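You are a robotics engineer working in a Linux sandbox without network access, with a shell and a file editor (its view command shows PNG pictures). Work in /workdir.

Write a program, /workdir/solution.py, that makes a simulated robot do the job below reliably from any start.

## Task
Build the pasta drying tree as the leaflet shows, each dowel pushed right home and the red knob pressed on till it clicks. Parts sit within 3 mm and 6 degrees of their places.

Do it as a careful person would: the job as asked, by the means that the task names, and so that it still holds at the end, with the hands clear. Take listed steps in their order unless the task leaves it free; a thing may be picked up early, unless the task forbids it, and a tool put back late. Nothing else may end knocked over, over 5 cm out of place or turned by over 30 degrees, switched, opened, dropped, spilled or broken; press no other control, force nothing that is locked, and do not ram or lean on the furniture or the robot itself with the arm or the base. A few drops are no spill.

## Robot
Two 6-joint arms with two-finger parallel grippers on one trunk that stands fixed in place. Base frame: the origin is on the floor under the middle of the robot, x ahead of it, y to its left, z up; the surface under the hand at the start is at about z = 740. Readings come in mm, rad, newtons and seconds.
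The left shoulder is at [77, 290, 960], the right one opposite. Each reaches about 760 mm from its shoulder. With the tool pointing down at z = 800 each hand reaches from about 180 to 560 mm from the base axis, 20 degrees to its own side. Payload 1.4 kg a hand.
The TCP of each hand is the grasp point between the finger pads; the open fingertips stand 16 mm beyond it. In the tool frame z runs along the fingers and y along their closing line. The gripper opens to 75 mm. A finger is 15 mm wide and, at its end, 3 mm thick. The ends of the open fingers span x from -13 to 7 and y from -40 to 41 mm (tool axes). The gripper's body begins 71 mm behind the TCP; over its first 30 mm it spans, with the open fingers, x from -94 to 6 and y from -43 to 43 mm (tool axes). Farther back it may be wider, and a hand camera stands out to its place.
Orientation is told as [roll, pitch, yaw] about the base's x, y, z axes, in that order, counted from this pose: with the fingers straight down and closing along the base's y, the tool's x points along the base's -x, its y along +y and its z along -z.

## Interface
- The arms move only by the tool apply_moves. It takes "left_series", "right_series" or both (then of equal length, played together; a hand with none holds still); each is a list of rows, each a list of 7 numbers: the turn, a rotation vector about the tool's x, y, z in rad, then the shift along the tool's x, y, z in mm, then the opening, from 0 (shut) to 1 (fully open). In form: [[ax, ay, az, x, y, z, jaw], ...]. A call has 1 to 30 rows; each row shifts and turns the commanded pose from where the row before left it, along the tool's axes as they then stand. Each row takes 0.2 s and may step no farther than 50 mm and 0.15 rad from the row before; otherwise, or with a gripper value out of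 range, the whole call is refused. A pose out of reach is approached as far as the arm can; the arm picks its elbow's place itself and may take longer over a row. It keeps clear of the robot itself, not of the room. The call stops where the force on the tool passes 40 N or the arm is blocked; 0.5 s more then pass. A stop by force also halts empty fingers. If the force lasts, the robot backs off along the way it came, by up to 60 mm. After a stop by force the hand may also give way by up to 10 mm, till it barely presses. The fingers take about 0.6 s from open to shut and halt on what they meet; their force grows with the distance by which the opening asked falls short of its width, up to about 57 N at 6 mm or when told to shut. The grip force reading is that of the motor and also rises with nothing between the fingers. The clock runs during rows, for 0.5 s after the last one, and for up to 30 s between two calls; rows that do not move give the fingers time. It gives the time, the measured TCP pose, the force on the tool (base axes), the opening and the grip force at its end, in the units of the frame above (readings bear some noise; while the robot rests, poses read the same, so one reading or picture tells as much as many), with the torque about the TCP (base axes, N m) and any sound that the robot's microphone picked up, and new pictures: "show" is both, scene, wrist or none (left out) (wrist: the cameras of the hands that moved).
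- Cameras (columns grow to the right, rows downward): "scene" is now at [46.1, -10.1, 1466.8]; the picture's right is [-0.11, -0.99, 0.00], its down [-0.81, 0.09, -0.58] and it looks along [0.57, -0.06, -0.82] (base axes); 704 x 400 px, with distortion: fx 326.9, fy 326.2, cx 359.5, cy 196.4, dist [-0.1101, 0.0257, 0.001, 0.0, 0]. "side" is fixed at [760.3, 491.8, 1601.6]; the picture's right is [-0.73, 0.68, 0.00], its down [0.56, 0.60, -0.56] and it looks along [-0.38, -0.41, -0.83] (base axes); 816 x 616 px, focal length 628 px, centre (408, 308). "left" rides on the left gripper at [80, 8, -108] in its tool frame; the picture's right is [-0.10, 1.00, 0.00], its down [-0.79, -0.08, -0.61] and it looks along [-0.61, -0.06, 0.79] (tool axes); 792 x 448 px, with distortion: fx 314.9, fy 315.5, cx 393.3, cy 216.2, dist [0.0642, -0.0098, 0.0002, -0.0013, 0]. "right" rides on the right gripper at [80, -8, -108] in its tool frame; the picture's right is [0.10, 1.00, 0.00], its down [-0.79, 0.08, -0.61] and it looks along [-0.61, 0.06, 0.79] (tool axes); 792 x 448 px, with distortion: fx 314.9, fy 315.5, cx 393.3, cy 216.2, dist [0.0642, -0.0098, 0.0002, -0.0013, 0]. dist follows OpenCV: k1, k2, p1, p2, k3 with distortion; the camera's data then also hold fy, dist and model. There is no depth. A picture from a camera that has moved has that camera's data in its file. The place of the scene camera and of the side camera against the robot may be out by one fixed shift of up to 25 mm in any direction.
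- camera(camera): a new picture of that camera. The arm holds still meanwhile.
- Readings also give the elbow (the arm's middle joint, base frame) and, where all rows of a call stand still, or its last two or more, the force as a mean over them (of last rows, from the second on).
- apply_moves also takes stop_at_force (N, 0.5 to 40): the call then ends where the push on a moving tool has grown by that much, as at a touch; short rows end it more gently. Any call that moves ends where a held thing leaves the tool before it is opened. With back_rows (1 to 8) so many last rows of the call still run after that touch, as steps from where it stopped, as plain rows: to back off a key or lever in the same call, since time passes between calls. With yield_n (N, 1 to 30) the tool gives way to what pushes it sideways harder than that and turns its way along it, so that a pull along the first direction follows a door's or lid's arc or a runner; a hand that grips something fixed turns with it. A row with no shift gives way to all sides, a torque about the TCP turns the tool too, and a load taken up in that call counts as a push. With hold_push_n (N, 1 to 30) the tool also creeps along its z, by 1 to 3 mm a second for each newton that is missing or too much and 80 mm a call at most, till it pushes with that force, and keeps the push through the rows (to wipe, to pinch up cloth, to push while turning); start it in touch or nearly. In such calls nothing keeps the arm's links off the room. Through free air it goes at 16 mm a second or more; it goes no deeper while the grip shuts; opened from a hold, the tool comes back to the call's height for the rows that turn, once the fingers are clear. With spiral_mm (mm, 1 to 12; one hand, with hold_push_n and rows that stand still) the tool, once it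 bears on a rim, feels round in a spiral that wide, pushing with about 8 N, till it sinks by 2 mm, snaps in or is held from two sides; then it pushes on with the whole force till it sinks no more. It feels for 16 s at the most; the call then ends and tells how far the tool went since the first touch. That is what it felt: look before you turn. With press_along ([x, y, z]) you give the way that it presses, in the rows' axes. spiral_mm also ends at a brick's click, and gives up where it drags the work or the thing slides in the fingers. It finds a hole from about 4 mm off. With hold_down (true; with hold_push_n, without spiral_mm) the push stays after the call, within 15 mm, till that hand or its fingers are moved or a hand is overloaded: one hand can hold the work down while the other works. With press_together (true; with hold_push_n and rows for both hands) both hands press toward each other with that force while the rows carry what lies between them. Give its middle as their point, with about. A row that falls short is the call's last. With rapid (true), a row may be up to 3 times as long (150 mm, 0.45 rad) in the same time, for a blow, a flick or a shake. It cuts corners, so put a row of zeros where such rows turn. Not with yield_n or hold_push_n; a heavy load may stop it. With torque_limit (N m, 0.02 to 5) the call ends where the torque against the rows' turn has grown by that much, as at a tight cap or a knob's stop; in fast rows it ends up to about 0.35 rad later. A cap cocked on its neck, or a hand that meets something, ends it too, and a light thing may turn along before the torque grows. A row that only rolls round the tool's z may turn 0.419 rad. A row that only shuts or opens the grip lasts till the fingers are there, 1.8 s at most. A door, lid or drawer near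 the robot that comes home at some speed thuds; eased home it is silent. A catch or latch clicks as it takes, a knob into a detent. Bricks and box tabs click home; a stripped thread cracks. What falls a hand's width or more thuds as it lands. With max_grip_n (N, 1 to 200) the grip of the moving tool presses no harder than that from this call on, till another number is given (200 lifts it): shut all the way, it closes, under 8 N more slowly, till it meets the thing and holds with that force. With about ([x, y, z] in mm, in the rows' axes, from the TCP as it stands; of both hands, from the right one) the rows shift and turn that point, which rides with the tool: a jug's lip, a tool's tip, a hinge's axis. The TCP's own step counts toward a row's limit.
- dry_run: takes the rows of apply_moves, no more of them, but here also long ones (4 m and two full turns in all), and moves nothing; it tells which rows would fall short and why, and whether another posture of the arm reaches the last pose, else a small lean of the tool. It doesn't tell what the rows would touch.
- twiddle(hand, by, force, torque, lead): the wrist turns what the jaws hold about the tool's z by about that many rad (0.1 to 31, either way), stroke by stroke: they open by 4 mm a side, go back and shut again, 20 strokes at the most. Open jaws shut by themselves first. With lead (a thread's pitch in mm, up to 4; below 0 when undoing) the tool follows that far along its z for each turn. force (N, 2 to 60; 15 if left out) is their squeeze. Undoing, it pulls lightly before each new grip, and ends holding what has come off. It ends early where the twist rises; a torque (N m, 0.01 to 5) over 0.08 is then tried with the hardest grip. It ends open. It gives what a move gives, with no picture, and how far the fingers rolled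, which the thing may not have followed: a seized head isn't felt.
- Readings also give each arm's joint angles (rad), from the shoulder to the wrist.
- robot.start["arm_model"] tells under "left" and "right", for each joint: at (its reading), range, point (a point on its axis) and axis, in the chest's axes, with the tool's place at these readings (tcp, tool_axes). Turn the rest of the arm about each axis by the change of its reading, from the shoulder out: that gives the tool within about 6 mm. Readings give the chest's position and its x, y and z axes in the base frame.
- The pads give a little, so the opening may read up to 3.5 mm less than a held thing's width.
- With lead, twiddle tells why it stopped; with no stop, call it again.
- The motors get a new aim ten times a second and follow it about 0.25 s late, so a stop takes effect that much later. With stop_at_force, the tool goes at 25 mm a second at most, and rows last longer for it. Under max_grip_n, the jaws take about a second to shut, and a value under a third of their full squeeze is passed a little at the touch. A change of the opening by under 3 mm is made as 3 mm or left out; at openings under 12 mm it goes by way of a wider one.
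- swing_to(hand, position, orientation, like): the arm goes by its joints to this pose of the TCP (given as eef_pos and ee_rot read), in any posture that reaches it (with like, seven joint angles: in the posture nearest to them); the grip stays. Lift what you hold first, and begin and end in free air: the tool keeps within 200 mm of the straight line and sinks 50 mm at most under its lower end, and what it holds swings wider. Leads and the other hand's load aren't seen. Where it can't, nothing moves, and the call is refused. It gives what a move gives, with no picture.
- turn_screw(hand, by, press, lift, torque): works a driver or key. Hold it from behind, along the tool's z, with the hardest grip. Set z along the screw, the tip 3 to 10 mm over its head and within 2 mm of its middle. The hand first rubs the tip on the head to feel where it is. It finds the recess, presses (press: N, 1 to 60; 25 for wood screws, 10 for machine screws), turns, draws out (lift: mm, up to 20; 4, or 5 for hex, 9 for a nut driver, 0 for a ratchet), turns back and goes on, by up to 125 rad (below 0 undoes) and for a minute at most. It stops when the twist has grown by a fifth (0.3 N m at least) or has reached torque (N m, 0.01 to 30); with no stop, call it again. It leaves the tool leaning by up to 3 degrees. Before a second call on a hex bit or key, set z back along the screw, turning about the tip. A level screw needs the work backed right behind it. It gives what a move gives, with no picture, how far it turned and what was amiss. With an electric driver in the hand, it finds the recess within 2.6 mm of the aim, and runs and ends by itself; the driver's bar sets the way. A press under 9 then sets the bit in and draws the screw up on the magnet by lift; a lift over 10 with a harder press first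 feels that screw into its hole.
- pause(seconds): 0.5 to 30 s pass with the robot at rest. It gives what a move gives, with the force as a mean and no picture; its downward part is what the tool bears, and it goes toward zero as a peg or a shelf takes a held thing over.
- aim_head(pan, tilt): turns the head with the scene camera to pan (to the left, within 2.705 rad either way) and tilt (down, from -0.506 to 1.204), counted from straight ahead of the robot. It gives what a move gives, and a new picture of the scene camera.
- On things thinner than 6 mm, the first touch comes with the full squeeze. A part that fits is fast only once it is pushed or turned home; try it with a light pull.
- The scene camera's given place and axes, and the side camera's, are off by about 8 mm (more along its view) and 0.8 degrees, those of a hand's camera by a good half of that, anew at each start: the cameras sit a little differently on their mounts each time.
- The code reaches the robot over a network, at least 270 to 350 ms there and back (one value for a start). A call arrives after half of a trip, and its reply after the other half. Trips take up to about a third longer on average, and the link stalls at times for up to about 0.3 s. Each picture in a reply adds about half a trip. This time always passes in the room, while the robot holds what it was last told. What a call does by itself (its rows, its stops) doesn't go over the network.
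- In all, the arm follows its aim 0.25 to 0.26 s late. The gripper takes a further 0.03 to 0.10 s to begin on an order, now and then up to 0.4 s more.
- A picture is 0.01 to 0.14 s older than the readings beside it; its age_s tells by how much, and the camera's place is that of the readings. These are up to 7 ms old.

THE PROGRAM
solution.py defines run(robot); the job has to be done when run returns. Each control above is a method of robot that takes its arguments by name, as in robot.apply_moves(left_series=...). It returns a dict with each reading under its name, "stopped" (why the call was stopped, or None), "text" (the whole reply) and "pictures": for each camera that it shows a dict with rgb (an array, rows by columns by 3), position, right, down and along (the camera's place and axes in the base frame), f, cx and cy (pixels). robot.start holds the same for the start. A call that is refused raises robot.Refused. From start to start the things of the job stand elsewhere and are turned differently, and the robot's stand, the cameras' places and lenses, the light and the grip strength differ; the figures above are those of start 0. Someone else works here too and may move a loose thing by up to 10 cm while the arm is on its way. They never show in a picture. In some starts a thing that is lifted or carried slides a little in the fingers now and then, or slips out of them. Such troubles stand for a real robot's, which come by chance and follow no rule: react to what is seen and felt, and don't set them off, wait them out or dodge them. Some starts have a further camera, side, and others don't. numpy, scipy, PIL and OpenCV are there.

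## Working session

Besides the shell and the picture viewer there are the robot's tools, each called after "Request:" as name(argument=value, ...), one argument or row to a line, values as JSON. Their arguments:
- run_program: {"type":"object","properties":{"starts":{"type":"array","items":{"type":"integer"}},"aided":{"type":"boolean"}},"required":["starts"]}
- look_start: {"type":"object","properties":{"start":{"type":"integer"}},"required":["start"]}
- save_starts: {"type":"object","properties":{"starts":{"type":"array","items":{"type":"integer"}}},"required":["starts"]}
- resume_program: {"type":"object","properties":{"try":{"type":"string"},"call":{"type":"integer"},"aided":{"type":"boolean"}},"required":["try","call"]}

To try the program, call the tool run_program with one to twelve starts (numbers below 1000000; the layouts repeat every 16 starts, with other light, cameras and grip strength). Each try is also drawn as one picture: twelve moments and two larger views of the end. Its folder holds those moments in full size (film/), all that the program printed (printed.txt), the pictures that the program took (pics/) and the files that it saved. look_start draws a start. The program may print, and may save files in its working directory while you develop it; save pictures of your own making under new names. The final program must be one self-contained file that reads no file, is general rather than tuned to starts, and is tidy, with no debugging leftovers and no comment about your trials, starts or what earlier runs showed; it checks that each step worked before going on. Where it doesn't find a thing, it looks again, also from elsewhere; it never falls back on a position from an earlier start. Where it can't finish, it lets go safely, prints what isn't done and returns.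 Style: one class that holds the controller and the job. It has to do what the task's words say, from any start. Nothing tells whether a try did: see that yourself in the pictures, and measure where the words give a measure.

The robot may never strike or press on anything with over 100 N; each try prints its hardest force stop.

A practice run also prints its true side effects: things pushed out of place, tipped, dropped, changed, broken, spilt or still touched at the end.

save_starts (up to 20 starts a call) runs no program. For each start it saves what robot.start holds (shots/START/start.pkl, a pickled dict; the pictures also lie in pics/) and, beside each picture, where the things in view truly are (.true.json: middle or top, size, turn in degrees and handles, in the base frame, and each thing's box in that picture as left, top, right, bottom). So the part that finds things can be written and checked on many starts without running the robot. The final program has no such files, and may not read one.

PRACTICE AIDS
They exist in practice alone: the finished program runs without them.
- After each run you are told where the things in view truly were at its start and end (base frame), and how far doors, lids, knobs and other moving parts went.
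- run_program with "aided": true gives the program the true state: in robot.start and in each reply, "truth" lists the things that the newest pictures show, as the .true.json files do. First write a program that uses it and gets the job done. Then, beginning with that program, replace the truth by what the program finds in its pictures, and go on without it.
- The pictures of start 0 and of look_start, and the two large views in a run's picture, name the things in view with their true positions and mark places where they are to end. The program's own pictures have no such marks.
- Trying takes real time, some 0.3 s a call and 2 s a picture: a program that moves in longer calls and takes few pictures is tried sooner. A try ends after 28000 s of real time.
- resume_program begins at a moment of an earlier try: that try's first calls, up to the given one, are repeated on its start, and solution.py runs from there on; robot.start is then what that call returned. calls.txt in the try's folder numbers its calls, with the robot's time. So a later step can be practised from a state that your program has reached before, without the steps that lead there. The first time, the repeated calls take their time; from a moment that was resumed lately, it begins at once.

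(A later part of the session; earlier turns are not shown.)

```bash
cd /workdir/dev; cat src/60* src/70*
```

```text
    # ------------------------------------------------------------------------------------------ room to move

    def posture(self, hand, poses):
        """The joint readings at which the hand truly has these poses."""
        return joints_at(hand, poses @ inverse(self.values[f'{hand} hand'])) - self.values[f'{hand} arm']

    def layout(self, *but):
        """The poses of all things but the named ones and what rides on them."""
        return {name: self.pose(name) for name in self.things() if not set(but).intersection(self.lineage(name))}

    def cargo(self, name):
        """The balls that fill a thing and all that rides on it, in the frame of that thing or hand."""
        back = inverse(self.pose(name))
        return np.vstack([np.zeros((0, 4))] + [place_balls(back @ self.pose(other), KINDS[other].balls)
                                               for other in self.riders(name)])

    def body(self, hand, joints, gap, cargo):
        """The balls that fill an arm in these postures: those of the fingers and their load, and all the others."""
        arm = arm_at(hand, joints + self.values[f'{hand} arm'])
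        tool = arm.tool @ self.values[f'{hand} hand']
        return (place_balls(tool, np.vstack([finger_balls(gap), cargo])),
                np.concatenate([place_balls(tool, HAND_BALLS), link_balls(arm)], -2))

    def balls(self, hand):
        """The room that an arm claims from the other one."""
        ends, rest = self.body(hand, self.joints[hand], self.gap[hand], self.cargo(f'{hand} hand'))
        return np.vstack([ends, rest + (0, 0, 0, ARM_GUARD)])

    def room(self, hand, joints, gap, layout, cargo=np.zeros((0, 4)), touch=(), other=None):
        """How far an arm keeps from everything in each posture. The fingers may touch the things named in touch."""
        ends, rest = self.body(hand, joints, gap, cargo)
        whole = np.concatenate([ends, rest], -2)
        gaps = [(whole[..., 2] - whole[..., 3]).min(-1) - TABLE, gap_to_box(whole, *ROBOT_PLATE), gap_to_box(whole, *ROBOT_MAST)]
        gaps.append(gap_to_box(whole[..., :-sum(map(len, LINK_BALLS)), :], frame(SHOULDER[hand]), ARM_FOOT))
        for name, pose in layout.items():
            gaps += gaps_to_things(rest if name in touch else whole, {name: pose})
        if other is not None:
            gaps.append(gap_to_balls(whole, other))
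        return np.where(leeway(joints) < 0, -50, np.min(gaps, 0))

    def route(self, hand, goal, margin=22.0):
        """Postures that lead from the present one to goal, clear of everything; none if no way is found."""
        start = np.clip(self.joints[hand], JOINT_LOW + 1e-3, JOINT_HIGH - 1e-3)
        setting = dict(gap=max(self.gap[hand], self.jaw[hand]), layout=self.layout(f'{hand} hand'),
                       cargo=self.cargo(f'{hand} hand'), other=self.balls(OTHER[hand]))
        ends = np.array([start, goal])
        end_room = self.room(hand, ends, **setting)

        def travel(a, b):
            return length((a - b) * JOINT_LEVER)

        def clear(a, b):
            way = np.linspace(a, b, int(travel(a, b) / 12) + 2)
            needed = np.minimum(margin, (end_room - 1 + 0.08 * travel(way[:, None], ends)).min(1))
            return np.all(self.room(hand, way, **setting) >= needed)

        if clear(start, goal):
            return [goal]
        random = np.random.default_rng(int(margin))
        scatter = random.normal(0, 0.35, (1200, 6)) * random.uniform(0.3, 1.5, (1200, 1))
        vias = start + random.uniform(-0.1, 1.1, (1200, 1)) * (goal - start) + scatter
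        over_table = np.all(np.abs(arm_at(hand, vias).tool[:, :3, 3] - (400, 0, 950)) < (300, 560, 300), 1)
        vias = vias[over_table & (self.room(hand, vias, **setting) > margin + 5)]
        vias = vias[np.argsort(travel(vias, start) + travel(vias, goal))]
        vias = np.vstack([vias[:130], vias[130::4]])
        out, back = [], []
        for via in vias:
            leaves, arrives = clear(start, via), clear(via, goal)
            if leaves and arrives:
                return [via, goal]
            out += [via] * bool(leaves)
            back += [via] * bool(arrives)
        pairs = sorted(((a, b) for a in out for b in back), key=lambda p: travel(start, p[0]) + travel(*p) + travel(p[1], goal))
        for a, b in pairs[:200]:
            if clear(a, b):
                return [a, b, goal]
        return self.route(hand, goal, margin / 2) if margin > 10 else []

    # ------------------------------------------------------------------------------------------ moving

    def send(self, ways):
        """Leads the hands' aims through these postures, a row each, and lets them come to rest."""
        count = max(map(len, ways.values())) + 1
        ways = {hand: np.vstack([self.aim[hand], way, np.repeat(way[-1:], count - len(way), 0)]) for hand, way in ways.items()}
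        for first in range(0, count, 30):
            parts, series = {hand: way[first:first + 31] for hand, way in ways.items()}, {}
            for hand, part in parts.items():
                tools = arm_at(hand, part).tool
                steps = [twist_of(step).tolist() for step in inverse(tools[:-1]) @ tools[1:]]
                series[f'{hand}_series'] = [[*step[3:], *step[:3], self.jaw[hand] / FULL_GAP] for step in steps]
            reply = self.robot.apply_moves(**series)
            self.read(reply)
            self.snapped |= bool(re.search('heard:.*(snap|click)', reply['text']))
            short = re.search(r'out of reach.*?row (\d+)', reply['text'])
            for hand, part in parts.items():
                row = int(short[1]) if short else len(part) + 1
                self.aim[hand] = self.joints[hand] if reply['stopped'] else part[min(row, len(part)) - 1:row + 1].mean(0)
            if reply['stopped'] or short:
                raise RuntimeError(reply['stopped'] or 'the robot cut a move short')

    def paced(self, hand, way, stride):
        """Picks rows from a dense way: easing in and out, and stride mm long at the most."""
        way = np.vstack([self.aim[hand], way])
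        tools = arm_at(hand, way).tool
        steps = inverse(tools[:-1]) @ tools[1:]
        turns = Rotation.from_matrix(steps[:, :3, :3]).magnitude()
        along = np.r_[0, np.cumsum(np.maximum(length(steps[:, :3, 3]), 300 * turns) + 1e-6)]
        shares = np.linspace(0, 1, int(1.5 * along[-1] / stride) + 2)[1:]
        return np.column_stack([np.interp(along[-1] * shares ** 2 * (3 - 2 * shares), along, column) for column in way.T])

    def aims(self, hand, way):
        """The aims under which the soft, rubbing joints follow a way of postures."""
        lead = np.clip((way - np.vstack([self.joints[hand], way[:-1]])) * len(way) / 1e-3, -1, 1)
        return way + self.trim[hand] + JOINT_FRICTION * lead

    def travel(self, hand, goal):
        """Goes to a posture, round whatever is in the way."""
        corners = [self.joints[hand], *self.route(hand, goal)]
        if len(corners) < 2:
            raise RuntimeError(f'the {hand} arm finds no free way')
        for start, end in zip(corners, corners[1:]):
            self.send({hand: self.paced(hand, self.aims(hand, np.linspace(start, end, 30)[1:]), 38)})

    def slide(self, hand, pose, stride=15.0):
        """Goes straight to a pose."""
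        way = self.posture(hand, glide(self.pose(f'{hand} hand'), pose, np.linspace(0, 1, 13)[1:]))
        if leeway(way).min() < -0.04:
            raise RuntimeError(f'the {hand} arm does not reach')
        self.send({hand: self.paced(hand, self.aims(hand, way), stride)})

    def nudge(self, hand, pose, tolerance=0.7):
        """Goes straight to a pose in free air, and trims the aim until the readings agree."""
        goal = self.posture(hand, pose)
        self.slide(hand, pose)
        for _ in range(3):
            miss = twist_of(inverse(arm_at(hand, goal).tool) @ arm_at(hand, self.joints[hand]).tool)
            if length(miss * (1, 1, 1, 120, 120, 120)) < tolerance:
                break
            self.trim[hand] = self.trim[hand] + 0.7 * np.clip(goal - self.joints[hand], -0.03, 0.03)
            self.send({hand: self.aims(hand, goal[None])})

    def advance(self, hand, way):
        """Shifts a hand's aim along a vector at an even pace, so that what the joints bear stays the same."""
        shares = np.linspace(0, 1, int(length(way) / 3) + 2)
        postures = self.posture(hand, frame(np.outer(shares, way)) @ self.pose(f'{hand} hand'))
        self.send({hand: self.aim[hand] + postures[1:] - postures[0]})

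    def lead(self, hand, joints, point, force):
        """By how much the joints' aims must lead these postures for the hand to push with this force at this point."""
        arm = arm_at(hand, joints + self.values[f'{hand} arm'])
        return np.cross(arm.axes, point - arm.points) @ force / JOINT_STIFFNESS

    def lean(self, postures, point, forces):
        """Makes hands push from these postures with these forces; they get there in step, and bend a little."""
        leads = {hand: self.lead(hand, joints, point, forces[hand]) for hand, joints in postures.items()}
        share = LONGEST_LEAD / max([LONGEST_LEAD] + [np.abs(lead).max() for lead in leads.values()])
        aims = {hand: joints + self.trim[hand] + share * leads[hand] for hand, joints in postures.items()}
        ways = {hand: length((aim - self.aim[hand]) * JOINT_LEVER) for hand, aim in aims.items()}
        for hand, way in ways.items():
            self.loosen(f'{hand} hand', spread(0.03 * way, 0.01 * way))
        if max(ways.values(), default=0) > 1:
            self.send({hand: np.linspace(self.aim[hand], aim, 3 + int(max(ways.values()) / 8))[1:] for hand, aim in aims.items()})

    def relax(self):
        """Lets the hands stop pushing where they are."""
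        busy = [hand for hand in HANDS if hand in self.taken or np.abs(self.aim[hand] - self.joints[hand]).max() > 0.03]
        self.lean({hand: self.joints[hand] for hand in busy}, np.zeros(3), dict.fromkeys(busy, np.zeros(3)))

    def set_jaws(self, hand, gap):
        self.jaw[hand] = gap
        self.send({hand: self.aim[hand][None]})

    def park(self, hand):
        """Takes a hand out of the way, unless it holds something."""
        goal = joints_at(hand, PARK[hand])
        if hand not in self.taken and length(goal - self.joints[hand]) > 0.1:
            self.travel(hand, goal)

    def withdraw(self, hand):
        """Draws an empty hand out of a tight place: back along its fingers, or else upward."""
        now = self.pose(f'{hand} hand')
        poses = np.array([now, now @ shift(z=-STAND_OFF), shift(z=STAND_OFF) @ now])
        room = self.room(hand, self.posture(hand, poses), self.gap[hand], self.layout(), other=self.balls(OTHER[hand]))
        if room[0] < 20 and room[1:].max() > room[0]:
            self.slide(hand, poses[1 if room[1] > room[0] else 2])

    def watch(self, hand, point, distance, pitch, through=(), drop=0.0):
        """Brings a hand's camera to where it has a free view of a point, and leaves the other arm room to sink by drop."""
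        bearing = heading(point - SHOULDER[hand])
        yaws, pitches, ranges = mesh(np.arange(-75, 76, 15) * DEGREE, np.arange(0, 76, 12.5) * DEGREE,
                                     distance * np.array([1, 1.2, 1.5, 1.9]))
        sight = self.values[hand][:3, 3] + np.outer(ranges, (-np.sin(0.35), 0, np.cos(0.35)))
        poses = frame(point) @ hand_down(pitches, bearing + yaws) @ frame(-sight)
        joints = self.posture(hand, poses)
        other = np.vstack([self.balls(OTHER[hand]) + (0, 0, -share * drop, 10) for share in (0, 1)])
        room = self.room(hand, joints, self.gap[hand], self.layout(f'{hand} hand'), other=other)
        costs = strain(joints) + 2 * (pitches - pitch) ** 2 + 2 * (ranges / distance - 1) + np.clip(35 - room, 0, None) / 15
        for k in [k for k in np.argsort(costs) if room[k] > 15][:60]:
            eye = poses[k] @ self.values[hand]
            before = carry(inverse(eye), point) * (1 - 32 / ranges[k])
            if any(hidden(carry(inverse(pose), before[None]), inverse(pose)[:3, 3], solids, 8)[0]
                   for name, (solids, pose, _) in self.blockers(hand, eye).items() if name not in (f'{hand} hand', *through)):
                continue
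            if self.route(hand, joints[k]):
                self.travel(hand, joints[k])
                return True
        return False

    def scout(self, hands, spots, weights, through=()):
        """Brings the camera of one of the hands to where it sees these spots best. Gives that hand, or None."""
        lowest, highest = (220, -520, 965, -0.4, -np.pi), (480, 520, 1060, 0.6, np.pi)
        x, y, z, pitches, yaws = np.random.default_rng(0).uniform(lowest, highest, (5000, 5)).T
        poses, choices = shift(x, y, z) @ hand_down(pitches, yaws), []
        for hand in hands:
            joints, view = self.posture(hand, poses), view_of(hand, self.robot.start['pictures'][hand])
            room = self.room(hand, joints, self.gap[hand], self.layout(), other=self.balls(OTHER[hand]))
            around = {name: blocker for name, blocker in self.blockers(hand, frame()).items() if name not in through}
            own = around.pop(f'{hand} hand')
            for k in np.flatnonzero((room > 35) & (leeway(joints) > 0.08)):
                back = inverse(poses[k] @ self.values[hand])
                points = carry(back, spots)
                shown = visible(view, points, [own] + [(solids, back @ pose, 5.0) for solids, pose, _ in around.values()])
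                choices.append((np.sum(weights * shown * in_picture(view, points, 40) / length(points)), hand, joints[k]))
        for gain, hand, joints in sorted(choices, key=lambda choice: -choice[0])[:10]:
            if gain > 0 and self.route(hand, joints):
                self.travel(hand, joints)
                return hand
        return None

    # ------------------------------------------------------------------------------------------ getting ready

    def get_ready(self):
        """Parks the hands, measures where their cameras sit, and finds the table."""
        for hand in HANDS:
            views = [view_of(hand, self.robot.start['pictures'][hand])]
            self.travel(hand, joints_at(hand, shift(z=20) @ glide(self.pose(f'{hand} hand'), PARK[hand], [0.5])[0]))
            views.append(self.photo(hand))
            self.park(hand)
            self.find_mount(hand, views + [self.photo(hand)])
        self.find_table(self.overview(0.0))
        self.survey()

    def overview(self, pan):
        view = view_of('scene', self.robot.aim_head(pan=pan, tilt=1.0)['pictures']['scene'])
        self.values['neck'] = view.given
        return view

    def survey(self):
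        """Looks over the table till every part is found: from the head, then from the hands. What is nowhere else is on its seat."""
        for hand in HANDS:
            self.park(hand)
        spots = np.column_stack(mesh(np.arange(140, 700, 20), np.arange(-600, 601, 20), [TABLE + 10]))
        spots = spots[self.on_table(spots)]
        for pan in (0.0, -0.35, 0.35):
            view = self.overview(pan)
            self.doubt(self.see([view]), self.strays())
            self.pick_out(view)
            spots = self.blind_spots(view, spots)
            if not self.missing():
                break
        if pan:
            self.overview(0.0)
        for _ in range(3):
            hand = self.missing() and self.scout(self.free_hands(), spots, self.chances(spots))
            if hand:
                spots = self.look_out(hand, spots)
        for hand, point in LOOKOUTS:
            if self.missing() and hand not in self.taken and self.watch(hand, np.array(point), 380, 0.3, KINDS):
                spots = self.look_out(hand, spots)
        self.lost -= set(filter(self.on_seat, self.lost))

    def blind_spots(self, view, spots):
        """Those of the spots that a picture does not show."""
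        return spots[~visible(view, carry(inverse(self.pose(view.camera)), spots), self.blockers(view.camera).values())]

    def chances(self, spots):
        """How likely each spot is to hide a missing part: the more so, the nearer it is to where that was last."""
        ways = [length((spots - self.pose(name)[:3, 3])[:, :2]) for name in self.missing() if name in self.values]
        return 0.01 + sum(np.exp(-(way / 130) ** 2) for way in ways)

    def look_out(self, hand, spots):
        """Looks for the missing parts with a hand's camera, and parks the hand. Gives the spots that stay unseen."""
        view = self.photo(hand)
        self.see([view])
        self.pick_out(view)
        spots = self.blind_spots(view, spots)
        self.park(hand)
        return spots

    def glance(self):
        """Looks whether a loose part has been moved meanwhile, and if so, where to."""
        self.doubt(self.see([self.photo('scene')]), self.loose())
        if self.missing():
            self.survey()

    def free_hands(self):
        return [hand for hand in HANDS if hand not in self.taken]

    def inspect(self, name):
        """Takes a close look at a thing with a hand's camera."""
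        middle, through = carry(self.pose(name), KINDS[name].middle), [*self.riders(name), *self.dropped]
        nearby = middle + np.column_stack(mesh((-20, 0, 20), (-20, 0, 20), [0]))
        for hand in sorted(self.free_hands(), key=lambda hand: length(middle - SHOULDER[hand])):
            if length(self.pose(f'{OTHER[hand]} hand')[:3, 3] - middle) < 350:
                self.park(OTHER[hand])
            if self.watch(hand, middle + 0.5 * (middle[2] - TABLE) * Z, 240, 0.45, through) or self.scout([hand], nearby, 1, through):
                view = self.photo(hand)
                self.check_identity(name, view)
                self.jog(name, 4, 2)
                seen = self.see([view])
                if (name in POSTS or self.has_fallen(name)) and seen.get(name, 0) > FOUND:
                    self.find_turn(name, view)
                    self.bed(name)
                    seen = self.see([view], [name])
                if name in seen and not self.unseen([name], seen):
                    self.unchecked.discard(name)
                    return
        self.lost.update([name, *self.rivals(name)])
        self.refuted.append((name, self.pose(name)))
        raise RuntimeError(f'the {KINDS[name].label} is not where it was')

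    def rivals(self, name):
        """The loose parts that may have been mixed up with this one, not having been seen from close by."""
        return [other for other in self.lost | self.unchecked
                if other == LOOKALIKES.get(name) and self.parents.get(other) is None and not self.has_fallen(name)]

    def check_identity(self, name, view):
        """Gives up the step if a close look shows that a part is really the one that looks like it."""
        for other in self.rivals(name) if stands(self.pose(name)) else []:
            fit, place = self.imagine(other, self.pose(name) @ spin(Z, np.pi / 2), view)
            if fit > max(1.3, self.imagine(name, self.pose(name), view)[0] + 0.2):
                self.lost.add(name)
                self.spot(other, place, view)
                self.see([view], [other])
                raise RuntimeError(f'the {KINDS[other].label} was taken for the {KINDS[name].label}')

    def make_sure(self, name):
        """Sees to it that the place of a thing is known from close by."""
        if name not in self.things():
            self.survey()
        if name not in self.things():
            raise RuntimeError(f'the {KINDS[name].label} is nowhere to be seen')
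        if name in self.unchecked:
            self.inspect(name)

    def unseen(self, names, seen):
        """Those of the named things that did not show. The parts of the tree are judged as one."""
        tree = {name: seen[name] for name in ('foot', *self.placed) if name in seen}
        return [name for name in names if (np.mean([*tree.values()]) if name in tree else seen.get(name, 1)) <= FOUND]

    def follow(self, names, *cameras):
        """Looks, allowing for the named things' having slid a little. Gives those of them that are not to be found."""
        views = [self.photo(camera) for camera in cameras]
        carried = [name for name in names if self.parents[name] not in (None, *KINDS) and self.riders(name) == [name]]
        seen = self.see(views, [part for part in self.parts() if part not in carried])
        for name in [name for name in names if seen.get(name, 1) <= FOUND]:
            root = [node for node in self.lineage(name) if node in KINDS][-1]
            if self.on_seat(name):
                self.loosen(name, spread((0.3, 0.3, 8), 2))
            if self.parents[root] is None:
                self.jog(root, 10, 6)
            else:
                self.loosen(root, spread(6, 7))
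            before, again = self.pose(root), self.see(views, self.riders(root))
            jump = length((self.pose(root) - before)[:3, 3])
            seen.update({part: support - max(0.2, jump / 60) for part, support in again.items()})
        seen.update({name: self.refit(name, views) for name in carried})
        return self.unseen(names, seen)

    def confirm(self, names, *cameras):
        """Looks, and gives up the step unless the named things are where they were thought to be."""
        missing = self.follow(names, *cameras)
        self.lost.update(name for name in missing if self.parents[name] is None or self.on_seat(name))
        if missing:
            raise RuntimeError(f'the {KINDS[missing[0]].label} is not where it was')
```

```bash
cd /workdir/dev; cat src/75*
```

```text
    # ------------------------------------------------------------------------------------------ planning

    def ease(self, hand, holds, opening, layout, away, touch=()):
        """The cost of each of these poses for a hand that comes along its fingers, and can go by the vector away."""
        joints = self.posture(hand, np.array([holds, holds @ shift(z=-STAND_OFF), frame(away) @ holds]))
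        costs, reached = np.full(holds.shape[:-2], np.inf), leeway(joints).min(0) > 0.02
        if reached.any():
            room = self.room(hand, joints[:2, reached], opening, layout, touch=touch).min(0)
            costs[reached] = np.where(room > 1, strain(joints[:, reached]).mean(0) + np.clip(10 - room, 0, None) / 10, np.inf)
        for bad in self.bad_holds:
            costs += 2 * (np.abs((holds - bad) * (60, 60, 60, 1)).max((-1, -2)) < 8)
        return costs

    def plan(self, name, goals, costs=0.0, away=LIFT * Z, hands=HANDS, grips=None, pose=None):
        """The best hand and grip for taking a thing to one of the goals, or None. costs are added by goal and grip."""
        grips, twins, plans = grips or GRIPS[name], KINDS[name].twins, []
        pose = self.pose(name) if pose is None else pose
        for hand in [hand for hand in self.free_hands() if hand in hands]:
            holds = (pose @ twins)[:, None] @ grips.poses
            taking = self.ease(hand, holds, grips.opening, {**self.layout(), name: pose}, LIFT * Z, [name])
            usable = np.isfinite(taking).any(0)
            if usable.any() and len(goals):
                putting = np.full((len(goals), len(usable)), np.inf)
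                putting[:, usable] = self.ease(hand, goals[:, None] @ grips.poses[usable], grips.opening, self.layout(name), away)
                putting += costs
                totals = grips.costs + taking.min(0) + putting.min(0)
                best = np.argmin(totals)
                plans.append(Box(hand=hand, grip=grips.poses[best], width=grips.widths[best], weak=grips.weak[best],
                                 opening=grips.opening, cost=totals[best], twin=twins[np.argmin(taking[:, best])],
                                 goal=np.argmin(putting[:, best])))
        return min((plan for plan in plans if np.isfinite(plan.cost)), key=lambda plan: plan.cost, default=None)

    def clearance(self, balls, layout):
        """How far sets of balls keep from the things of a layout and from the table's edge."""
        edge = (self.inside_table(balls) - balls[..., 3]).min(-1) + 20
        return np.min([edge, gap_to_box(balls, *ROBOT_PLATE), *gaps_to_things(balls, layout)], 0)

    def free_places(self, name, stance):
        """Poses in which a thing can rest off the building site: first those that are handy and far from the table's edge."""
        x, y, turns = mesh(np.arange(230, 560, 30), np.arange(-500, 301, 30), np.arange(0, 360, 30) * DEGREE)
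        poses = shift(x, y, TABLE) @ spin(Z, turns) @ shift(*-carry(stance, KINDS[name].middle)[:2]) @ stance
        balls = place_balls(poses, KINDS[name].balls)
        room = self.clearance(balls, self.layout(name))
        free = (room > 30) & ((length(balls[..., :2] - self.site) - balls[..., 3]).min(-1) > KEEP_OFF.get(name, SITE_RADIUS) + 10)
        shoulder = SHOULDER[PUSHER if name in DOWELS else HOLDER]
        costs = (np.abs(length(np.c_[x, y] - shoulder[:2]) - 330) / 60 + np.clip(80 - room, 0, None) / 20
                 + np.clip(170 - self.inside_table(np.c_[x, y]), 0, None) / 35 + length(np.c_[x, y] - self.pose(name)[:2, 3]) / 300)
        return poses[[k for k in np.argsort(costs, kind='stable') if free[k]]]

    # ------------------------------------------------------------------------------------------ carrying

    def take_hold(self, name, plan):
        """Closes a hand on a thing, looking at it on the way in."""
        hand = plan.hand
        self.park(OTHER[hand])
        self.relabel(name, plan.twin)
        self.jaw[hand] = plan.opening
        self.travel(hand, self.posture(hand, self.pose(name) @ plan.grip @ shift(z=-STAND_OFF)))
        self.confirm([name], hand)
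        self.slide(hand, self.pose(name) @ plan.grip @ shift(z=-22))
        self.confirm([name], hand)
        self.bad_holds.append(self.pose(name) @ plan.grip)
        self.nudge(hand, self.pose(name) @ plan.grip, 1.2)
        if length(self.miss(f'{hand} hand', name, plan.grip)[:3]) > 6:
            raise RuntimeError(f'the hand does not get to the {KINDS[name].label}')
        self.taken[hand] = Box(name=name, plan=plan, origin=self.pose(name), join=None)
        self.set_jaws(hand, 0.0)
        if not self.holds(hand):
            raise RuntimeError(f'the fingers missed the {KINDS[name].label}')
        self.bad_holds.pop()

    def holds(self, hand):
        width = self.taken[hand].plan.width
        return width - 5 < self.gap[hand] < width + 3

    def check_load(self, hand, *cameras):
        """Makes sure that a thing is still in the fingers, and measures how it lies in them."""
        name = self.taken[hand].name
        if not self.holds(hand):
            raise RuntimeError(f'the {KINDS[name].label} has slipped out')
        self.loosen(name, spread(1.5, 1.5))
        self.confirm([name], *cameras)

    def can_put(self, hand, poses):
        """At which of these poses the hand can leave the thing that it holds, as that now lies in the fingers."""
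        held = self.taken[hand]
        joints = self.posture(hand, self.holding(hand, poses))
        return self.room(hand, joints, held.plan.opening, self.layout(held.name)) > 0

    def check_grip(self, hand, pose):
        """Gives up the step if a thing has slid so far in the fingers that it cannot be put at this pose."""
        held = self.taken[hand]
        slid = twist_of(self.values[held.name] @ held.plan.grip)
        if length(slid * (1, 1, 1, 50, 50, 50)) > 6 and not self.can_put(hand, pose):
            raise RuntimeError(f'the {KINDS[held.name].label} has slid too far in the fingers')

    def pick_up(self, name, plan):
        """Takes a thing and lifts it. A knob under the edge of the robot's plate is drawn out first."""
        self.take_hold(name, plan)
        self.origins.setdefault(name, self.pose(name))
        self.hang(name, f'{plan.hand} hand')
        tool = self.pose(f'{plan.hand} hand')
        lifted = hand_balls(shift(x=np.arange(0, 61, 10), z=LIFT) @ tool, self.gap[plan.hand])
        out = 10.0 * np.sum(gap_to_box(lifted, *ROBOT_PLATE) < 5)
        if out and name == 'knob':
            tool = shift(x=out) @ tool
            self.slide(plan.hand, shift(z=8) @ tool)
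        self.nudge(plan.hand, shift(z=LIFT) @ tool, 5.0)
        self.check_load(plan.hand, plan.hand)

    def let_go(self, hand):
        """Opens the fingers and draws them back."""
        held = self.taken.pop(hand)
        self.left_at[held.name] = self.pose(f'{hand} hand')[:3, 3]
        self.set_jaws(hand, held.plan.opening)
        back = self.pose(f'{hand} hand') @ shift(z=-STAND_OFF)
        if leeway(self.posture(hand, back)) > -0.04:
            self.slide(hand, back, 20)
        self.trim[hand] = np.zeros(6)

    def holding(self, hand, pose):
        """The pose of a hand at which the thing that it holds has this pose."""
        return pose @ inverse(self.values[self.taken[hand].name])

    def ground(self, name, pose):
        """Tells the filter that a thing now rests on the table, as it would at this pose."""
        self.uproot(name, None)
        self.loosen(name, spread(2, 2))
        self.rest(name, pose, 0.05)

    def set_down(self, hand, pose):
        """Puts a held thing down. One that has slid too far for that is righted by its touching down."""
        held = self.taken[hand]
        self.travel(hand, self.posture(hand, shift(z=LIFT) @ pose @ held.plan.grip))
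        self.loosen(held.name, spread(1.5, 1.5))
        self.follow([held.name], hand)
        goal = self.holding(hand, pose) if self.can_put(hand, pose) else pose @ held.plan.grip
        self.nudge(hand, shift(z=6) @ goal, 1.5)
        self.slide(hand, shift(z=-3) @ goal, 5)
        self.follow([held.name], hand)
        self.ground(held.name, pose)
        self.let_go(hand)
        self.confirm([held.name], hand)

    def is_handy(self, name, pose):
        """Whether a part that lay at this pose could be taken from there to where it belongs."""
        goals = shift(*self.site, TABLE + HEIGHTS[name]) @ SPINS if name in HEIGHTS else pose @ KINDS[name].twins
        hands = [PUSHER] if name in DOWELS else [HOLDER] if name == 'knob' else HANDS
        return self.plan(name, goals, hands=hands, pose=pose) is not None

    def berths(self, name):
        """For a dowel, its poses in the free places on its rest from which one has been taken before."""
        poses = np.reshape([pose for other, pose in self.origins.items() if name in DOWELS and other in DOWELS], (-1, 4, 4))
        poses = poses[self.clearance(place_balls(poses, DOWEL.balls), self.layout(name, 'rack')) > 15]
        return (poses[:, None] @ DOWEL.twins).reshape(-1, 4, 4)

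    def ways_aside(self, name, pose, grips):
        """Yields plans for moving a thing to a free place, each with that place; those to a handy place come first."""
        berths = self.berths(name)
        plan = self.plan(name, berths, grips=grips) if len(berths) else None
        if plan:
            yield plan, berths[plan.goal]
        places, others = self.free_places(name, pose), []
        for goals in np.array_split(np.vstack([places[:360], places[360::5]]), 50):
            plan = self.plan(name, goals, grips=grips)
            if plan:
                others.append((plan, goals[plan.goal]))
                goals = goals[[self.is_handy(name, goal) for goal in goals]]
                plan = self.plan(name, goals, grips=grips)
            if plan:
                yield plan, goals[plan.goal]
        yield from others

    def resting_poses(self, name):
        """How a thing may be put down: as it should rest, or else in a way from which that can be reached."""
        now = self.pose(name)
        if name in DOWELS:
            return [shift(z=5) @ LAID]
        if name in POSTS and not stands(now):
            return [frame(), TOPPLED @ spin(Z, wrapped(heading(now[2, :2]), np.pi / 4) - heading(now[2, :2]))]
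        if name == 'knob' and not stands(now):
            return [frame(), ROLLED, ROLLED @ FLIP]
        if name == 'cross' and not stands(now):
            return [frame(), on_edge(40 * DEGREE) @ (frame() if now[2, 0] < 0 else FLIP)]
        return [frame()]

    def put_aside(self, name):
        """Moves a thing to a free place, and rights it as far as it can."""
        self.make_sure(name)
        for pose in self.resting_poses(name):
            for grips in MOVING_GRIPS[name]:
                for plan, place in self.ways_aside(name, pose, grips):
                    self.pick_up(name, plan)
                    return self.set_down(plan.hand, place)
        self.tow(name)

    def hooks(self, hand, name, end):
        """The best way for a fingertip to get behind one end of a bar and draw it towards the site: its cost and poses."""
        pose, (centre, half) = self.pose(name), KINDS[name].boxes[0]
        outward = end * pose[:3, np.argmax(half)]
        far = np.cross(Z, outward) * np.sign(np.cross(Z, outward) @ (pose[:3, 3] - (*BEST_SITE, TABLE)))
        corner = carry(pose, centre[:3, 3]) + half.max() * outward + np.median(half) * far
        insets, sides, yaws, pitches, rolls = mesh((-4, 0, 6, 15), (-1, 1), *(np.arange(*span) * DEGREE for span in (
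            (-42, 43, 7), (-40, 81, 5), (-75, 76, 15))))
        holds = (frame(corner + 16 * far - np.outer(insets, outward)) @ hand_down(pitches, heading(corner - SHOULDER[hand]) + yaws)
                 @ spin(Z, rolls) @ shift(-2, sides * (FULL_GAP / 2 + 1), -13))
        moves = np.array([14 * outward + LIFT * Z, 14 * outward, 0 * Z, -30 * far - 22 * outward, -130 * far - 50 * outward])
        reached = np.flatnonzero(leeway(self.posture(hand, frame(moves[:2, None]) @ holds)).min(0) > 0.03)
        reached = reached[self.room(hand, self.posture(hand, holds[reached]), FULL_GAP, {name: pose}) > 0]
        ways = frame(moves[:, None]) @ holds[reached]
        joints = self.posture(hand, ways)
        room = self.room(hand, joints, FULL_GAP, self.layout(name)).min(0)
        costs = np.where(room > 4, strain(joints).mean(0) + np.clip(10 - room, 0, None) / 4 - insets[reached] / 5, np.inf)
        return (costs.min(), hand, inverse(pose) @ ways[:, np.argmin(costs)]) if len(costs) else (np.inf, hand, None)

    def tow(self, name):
        """Draws a bar or a fallen post that no hand can grip towards the site, with a fingertip hooked behind one of its ends."""
        ways = [self.hooks(hand, name, end) for hand in self.free_hands() for end in (-1, 1)
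                if name in BARS or name in POSTS and not stands(self.pose(name))]
        cost, hand, way = min(ways, key=lambda entry: entry[0], default=(np.inf, None, None))
        if not np.isfinite(cost):
            raise RuntimeError(f'no hand reaches the {KINDS[name].label}')
        self.park(OTHER[hand])
        self.jaw[hand] = FULL_GAP
        self.travel(hand, self.posture(hand, self.pose(name) @ way[0]))
        self.confirm([name], hand)
        self.nudge(hand, self.pose(name) @ way[1], 1.5)
        self.confirm([name], hand)
        way = self.pose(name) @ way
        self.lost.add(name)
        for pose in (*way[2:], shift(z=LIFT) @ way[-1]):
            self.slide(hand, pose, 8)

    def fetch(self, name, goals, **options):
        """Picks a thing up with a grip that suits one of the goals; if need be it is first laid down more handily."""
        for _ in range(5):
            self.make_sure(name)
            plan = self.plan(name, goals, **options)
            if plan:
                self.pick_up(name, plan)
                return plan
            self.put_aside(name)
        raise RuntimeError(f'there is no grip on the {KINDS[name].label}')
```

```bash
cd /workdir/dev; cat src/80* src/90*
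```

```text
    # ------------------------------------------------------------------------------------------ joining

    def miss(self, name, base, place):
        """How a part lies off a place on its base, along and about the axes of that place."""
        return twist_of(inverse(self.pose(base) @ place) @ self.pose(name))

    def is_home(self, name, base, again):
        """A part is home once it is seen to be. The knob must also have clicked, or have had the strongest push again."""
        miss = self.miss(name, base, self.seats[name])
        deep = miss[2] < 5 if name == 'knob' and self.snapped else miss[2] < 2.2 and (name != 'knob' or again)
        return deep and length(miss[:2]) < 2.5 and length(miss[3:5]) < 4 * DEGREE

    def line_up(self, hand, name, base, place, tolerance):
        """Steers a held part to a place on its base, by what both hands' cameras see.

        Every try has the same run-up, so that the joints' friction repeats itself and can be trimmed away.
        """
        ends = self.posture(hand, self.holding(hand, self.pose(base) @ place @ shift(z=(0, 10))))
        run_up = np.copysign(np.maximum(np.abs(ends[1] - ends[0]), 0.016), ends[1] - ends[0])
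        for attempt in range(7):
            self.check_grip(hand, self.pose(base) @ self.seats[name])
            goal = self.posture(hand, self.holding(hand, self.pose(base) @ place))
            start = goal + self.trim[hand] - JOINT_FRICTION * np.sign(run_up) + run_up
            self.send({hand: np.vstack([self.paced(hand, start[None], 15), start - np.outer((0, 0.5, 1), run_up)])})
            self.trim[hand] = self.trim[hand] + np.clip(goal - self.joints[hand], -0.03, 0.03) / (attempt + 1.2)
            self.loosen(name, spread(0.2, 0.1))
            self.confirm([name, base], *HANDS)
            miss = self.miss(name, base, place)
            if length(miss * (1, 1, 0.15, 20, 20, 20)) < tolerance * (1 + attempt / 10):
                return
        if length(miss[:2]) > 3:
            raise RuntimeError(f'the {KINDS[name].label} cannot be lined up')

    def feel(self, name, base):
        """Looks at a part that is being pushed, when it and its base may have given way. Gives how far it is from home."""
        if self.parents['foot'] is None:
            self.jog('foot', 0.5, 0.3)
        self.rattle()
        for hand in self.taken:
            self.loosen(f'{hand} hand', spread(1.5, 0.7))
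            self.loosen(self.taken[hand].name, spread(0.5, 0.5))
        self.confirm([name, base], *HANDS)
        return self.miss(name, base, self.seats[name])[2]

    def pusher(self, hand, name, join):
        """Gives a function that pushes a held part in, as from some height. A hand that holds the base pushes back."""
        rest = self.pose(join.base)
        home, holds = rest @ self.seats[name], {each: self.holding(each, frame()) for each in self.taken}

        def push(force, height, bias=0.0):
            postures = {each: self.posture(each, rest @ hold) for each, hold in holds.items()}
            postures[hand] = self.posture(hand, home @ shift(z=height) @ holds[hand]) + bias
            self.lean(postures, home[:3, 3], {each: (-force if each == hand else force) * home[:3, 2] for each in holds})

        return push

    def enter(self, hand, name, join):
        """Gets the end of a held part into its joint, with a light push under which the chamfers guide it.

        If it stops on the rim all the same, it backs off and aims a little aside.
        """
        seat = self.seats[name]
        for aside in ((0, 0), (0, 0), (0.8, 0), (-0.8, 0), (0, 0.8), (0, -0.8)):
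            self.line_up(hand, name, join.base, shift(z=join.high) @ seat @ shift(*aside, join.depth + 6), join.play)
            push, axis = self.pusher(hand, name, join), (self.pose(join.base) @ seat)[:3, 2]
            self.advance(hand, (join.depth - 4 - self.miss(name, join.base, seat)[2]) * axis)
            push(LIGHT_PUSH, join.depth - 4)
            if self.feel(name, join.base) < join.depth - 3.5:
                return
            push(0.0, join.depth + 12)
        raise RuntimeError(f'the {KINDS[name].label} does not go in')

    def lodge(self, name, join, left):
        """Takes a part to sit in its joint, so far from home. The shallower it sits, the more it may droop."""
        droop = 1.5 + max(left, 0) / 6
        self.put(name, join.base, self.seats[name] @ shift(z=max(left - 1, 0)), spread((0.4, 0.4, 3), (droop, droop, 2)))

    def press(self, hand, name, join):
        """Pushes a part home with a growing force, keeping it in line."""
        seat, push, hold = self.seats[name], self.pusher(hand, name, join), self.holding(hand, frame())
        left, force, bias = self.miss(name, join.base, seat)[2], 0.4 * join.firm, np.zeros(6)
        try:
            while force <= STRONGEST_PUSH and not (self.snapped if name == 'knob' else left <= 1.0 + (force > join.firm + 5)):
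                push(force, max(left - 14, -3), bias)
                before, left = left, self.feel(name, join.base)
                in_line = self.posture(hand, self.pose(join.base) @ seat @ shift(z=left) @ hold)
                bias += 0.6 * np.clip(in_line - self.joints[hand], -0.05, 0.05)
                force += 0.0 if before - left > 5 else 3.0
        finally:
            self.lodge(name, join, left)
        push(min(STRONGEST_PUSH, max(join.firm, force + 3)), -2, bias)

    def regrip(self, name, join, costs, hands):
        """Takes hold again of a part that is on its seat but not home."""
        twins = inverse(self.seats[name]) @ join.seats
        alike = np.abs(twins[:, None] - KINDS[name].twins).max((2, 3)).min(1, keepdims=True) < 1e-6
        plan = self.plan(name, self.pose(name) @ twins, np.where(alike, costs, np.inf), np.zeros(3), hands)
        if plan is None:
            raise RuntimeError(f'there is no grip on the {KINDS[name].label}')
        plan.twin, self.seats[name] = twins[plan.goal], join.seats[plan.goal]
        self.take_hold(name, plan)
        self.hang(name, f'{plan.hand} hand')
        return plan.hand

    def bring(self, name, join, costs, hands):
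        """Fetches a part and holds it before its joint."""
        seats, away = self.pose(join.base) @ join.seats, shift(z=join.depth + 35)
        plan = self.fetch(name, seats, costs=costs, away=away[2, 3] * seats[0, :3, 2], hands=hands)
        self.seats[name], self.snapped = join.seats[plan.goal], False
        self.travel(plan.hand, self.posture(plan.hand, self.holding(plan.hand, self.pose(join.base) @ self.seats[name] @ away)))
        return plan.hand

    def mount(self, name, join, costs=0.0, hands=HANDS):
        """Puts a part on its base, pushes it home, and looks whether it is. A weak grip only serves to get it in."""
        base = join.base
        for _ in range(3):
            fresh = not self.on_seat(name)
            hand = (self.bring if fresh else self.regrip)(name, join, costs, hands)
            self.taken[hand].join, weak = join, fresh and self.taken[hand].plan.weak
            if OTHER[hand] not in self.taken:
                mouth = carry(self.pose(base) @ self.seats[name], join.depth * Z)
                self.watch(OTHER[hand], mouth, 190, 0.7, [name, base], join.depth + 45)
            self.check_load(hand, *HANDS)
            if self.miss(name, base, self.seats[name])[2] > join.depth:
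                self.enter(hand, name, join)
            if weak:
                self.lodge(name, join, self.miss(name, base, self.seats[name])[2])
            else:
                self.press(hand, name, join)
            self.relax()
            self.let_go(hand)
            self.feel(name, base)
            if not weak and self.is_home(name, base, not fresh):
                if name == 'knob' and not self.snapped:
                    print('The knob is seen to be home, but no click was heard.')
                self.placed[name] = join
                return
        raise RuntimeError(f'the {KINDS[name].label} is not home')

    # ------------------------------------------------------------------------------------------ the dowels

    def turn_tree(self, hole):
        """Turns the tree on its site, stroke by stroke, till a hole faces the pushing hand, and holds the post behind it."""
        for _ in range(10):
            now = self.pose('drilled')
            turn = wrapped(PUSH_HEADING - heading((now @ MOUTHS[hole])[:3, 2]))
            back = self.site - now[:2, 3]
            faces = abs(turn) < 9 * DEGREE and length(back) < 30
            stroke = 0.0 if faces or length(back) > 50 else np.clip(1.05 * turn, -52 * DEGREE, 52 * DEGREE)
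            goal = shift(*unit(back) * min(length(back), 8 if length(back) < 25 else 45)) @ now @ spin(Z, stroke)
            if HOLDER not in self.taken:
                grips = steadying_grips([hole] if faces else range(8))
                plan = self.plan('drilled', goal[None], away=np.zeros(3), hands=[HOLDER], grips=grips)
                if plan is None:
                    raise RuntimeError('there is no grip on the tree')
                self.take_hold('drilled', plan)
                self.uproot('drilled', f'{HOLDER} hand')
                self.rattle()
                self.check_load(HOLDER, HOLDER)
                if faces:
                    return
            self.slide(HOLDER, self.holding(HOLDER, goal))
            self.relax()
            self.release_tree()
        raise RuntimeError('the tree does not turn')

    def release_tree(self):
        self.rattle()
        now = self.pose('foot')
        self.ground('foot', shift(*now[:2, 3], TABLE) @ spin(Z, heading(now[:3, 0])))
        self.let_go(HOLDER)
        self.confirm(['drilled'], HOLDER)

    def pushing_costs(self, seats, grips):
        """For each seat and grip: how far the pusher's joints give, and how much the two arms' aims would clash."""
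        joints = self.posture(PUSHER, seats[:, None] @ grips.poses)
        costs, reached = np.full(joints.shape[:-1], np.inf), leeway(joints) > 0
        joints, point, force = joints[reached], seats[0, :3, 3], STRONGEST_PUSH * seats[0, :3, 2]
        leads = {PUSHER: self.lead(PUSHER, joints, point, -force), HOLDER: self.lead(HOLDER, self.joints[HOLDER], point, force)}
        gaps = [gap_to_balls(hand_balls(arm_at(PUSHER, joints + share * leads[PUSHER]).tool, grips.opening * (share == 0)),
                             hand_balls(arm_at(HOLDER, self.joints[HOLDER] + share * leads[HOLDER]).tool, self.gap[HOLDER]))
                for share in np.linspace(0, 1, 9)]
        clash = np.clip(-5 - np.min(gaps, 0), 0, None) + np.clip(25 - gaps[0], 0, None)
        beyond = np.clip(-0.1 - leeway(joints + leads[PUSHER]), 0, None)
        costs[reached] = 6 * np.abs(leads[PUSHER]).max(-1) + clash / 6 + 10 * beyond
        return costs

    def choose_dowel(self, seats, costs):
        """A loose dowel that the pushing hand can take: one that has fallen, or else the nearest."""
        spare = sorted((name for name in self.loose() if name in DOWELS),
                       key=lambda name: (name not in self.dropped, length(carry(self.pose(name), DOWEL.middle) - SHOULDER[PUSHER])))
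        if not spare:
            raise RuntimeError('no dowel is to be seen')
        return next((name for name in spare if self.plan(name, seats, costs, np.zeros(3), [PUSHER])), spare[0])

    def add_dowel(self, hole):
        if HOLDER not in self.taken:
            self.make_sure('foot')
            self.clear_site()
        self.turn_tree(hole)
        join = DOWEL_JOINS[hole]
        seats = self.pose('drilled') @ join.seats
        costs = self.pushing_costs(seats, GRIPS[DOWELS[0]])
        self.mount(next(filter(self.on_seat, DOWELS), None) or self.choose_dowel(seats, costs), join, costs, [PUSHER])


def run(robot):
    Job(robot).run()
```

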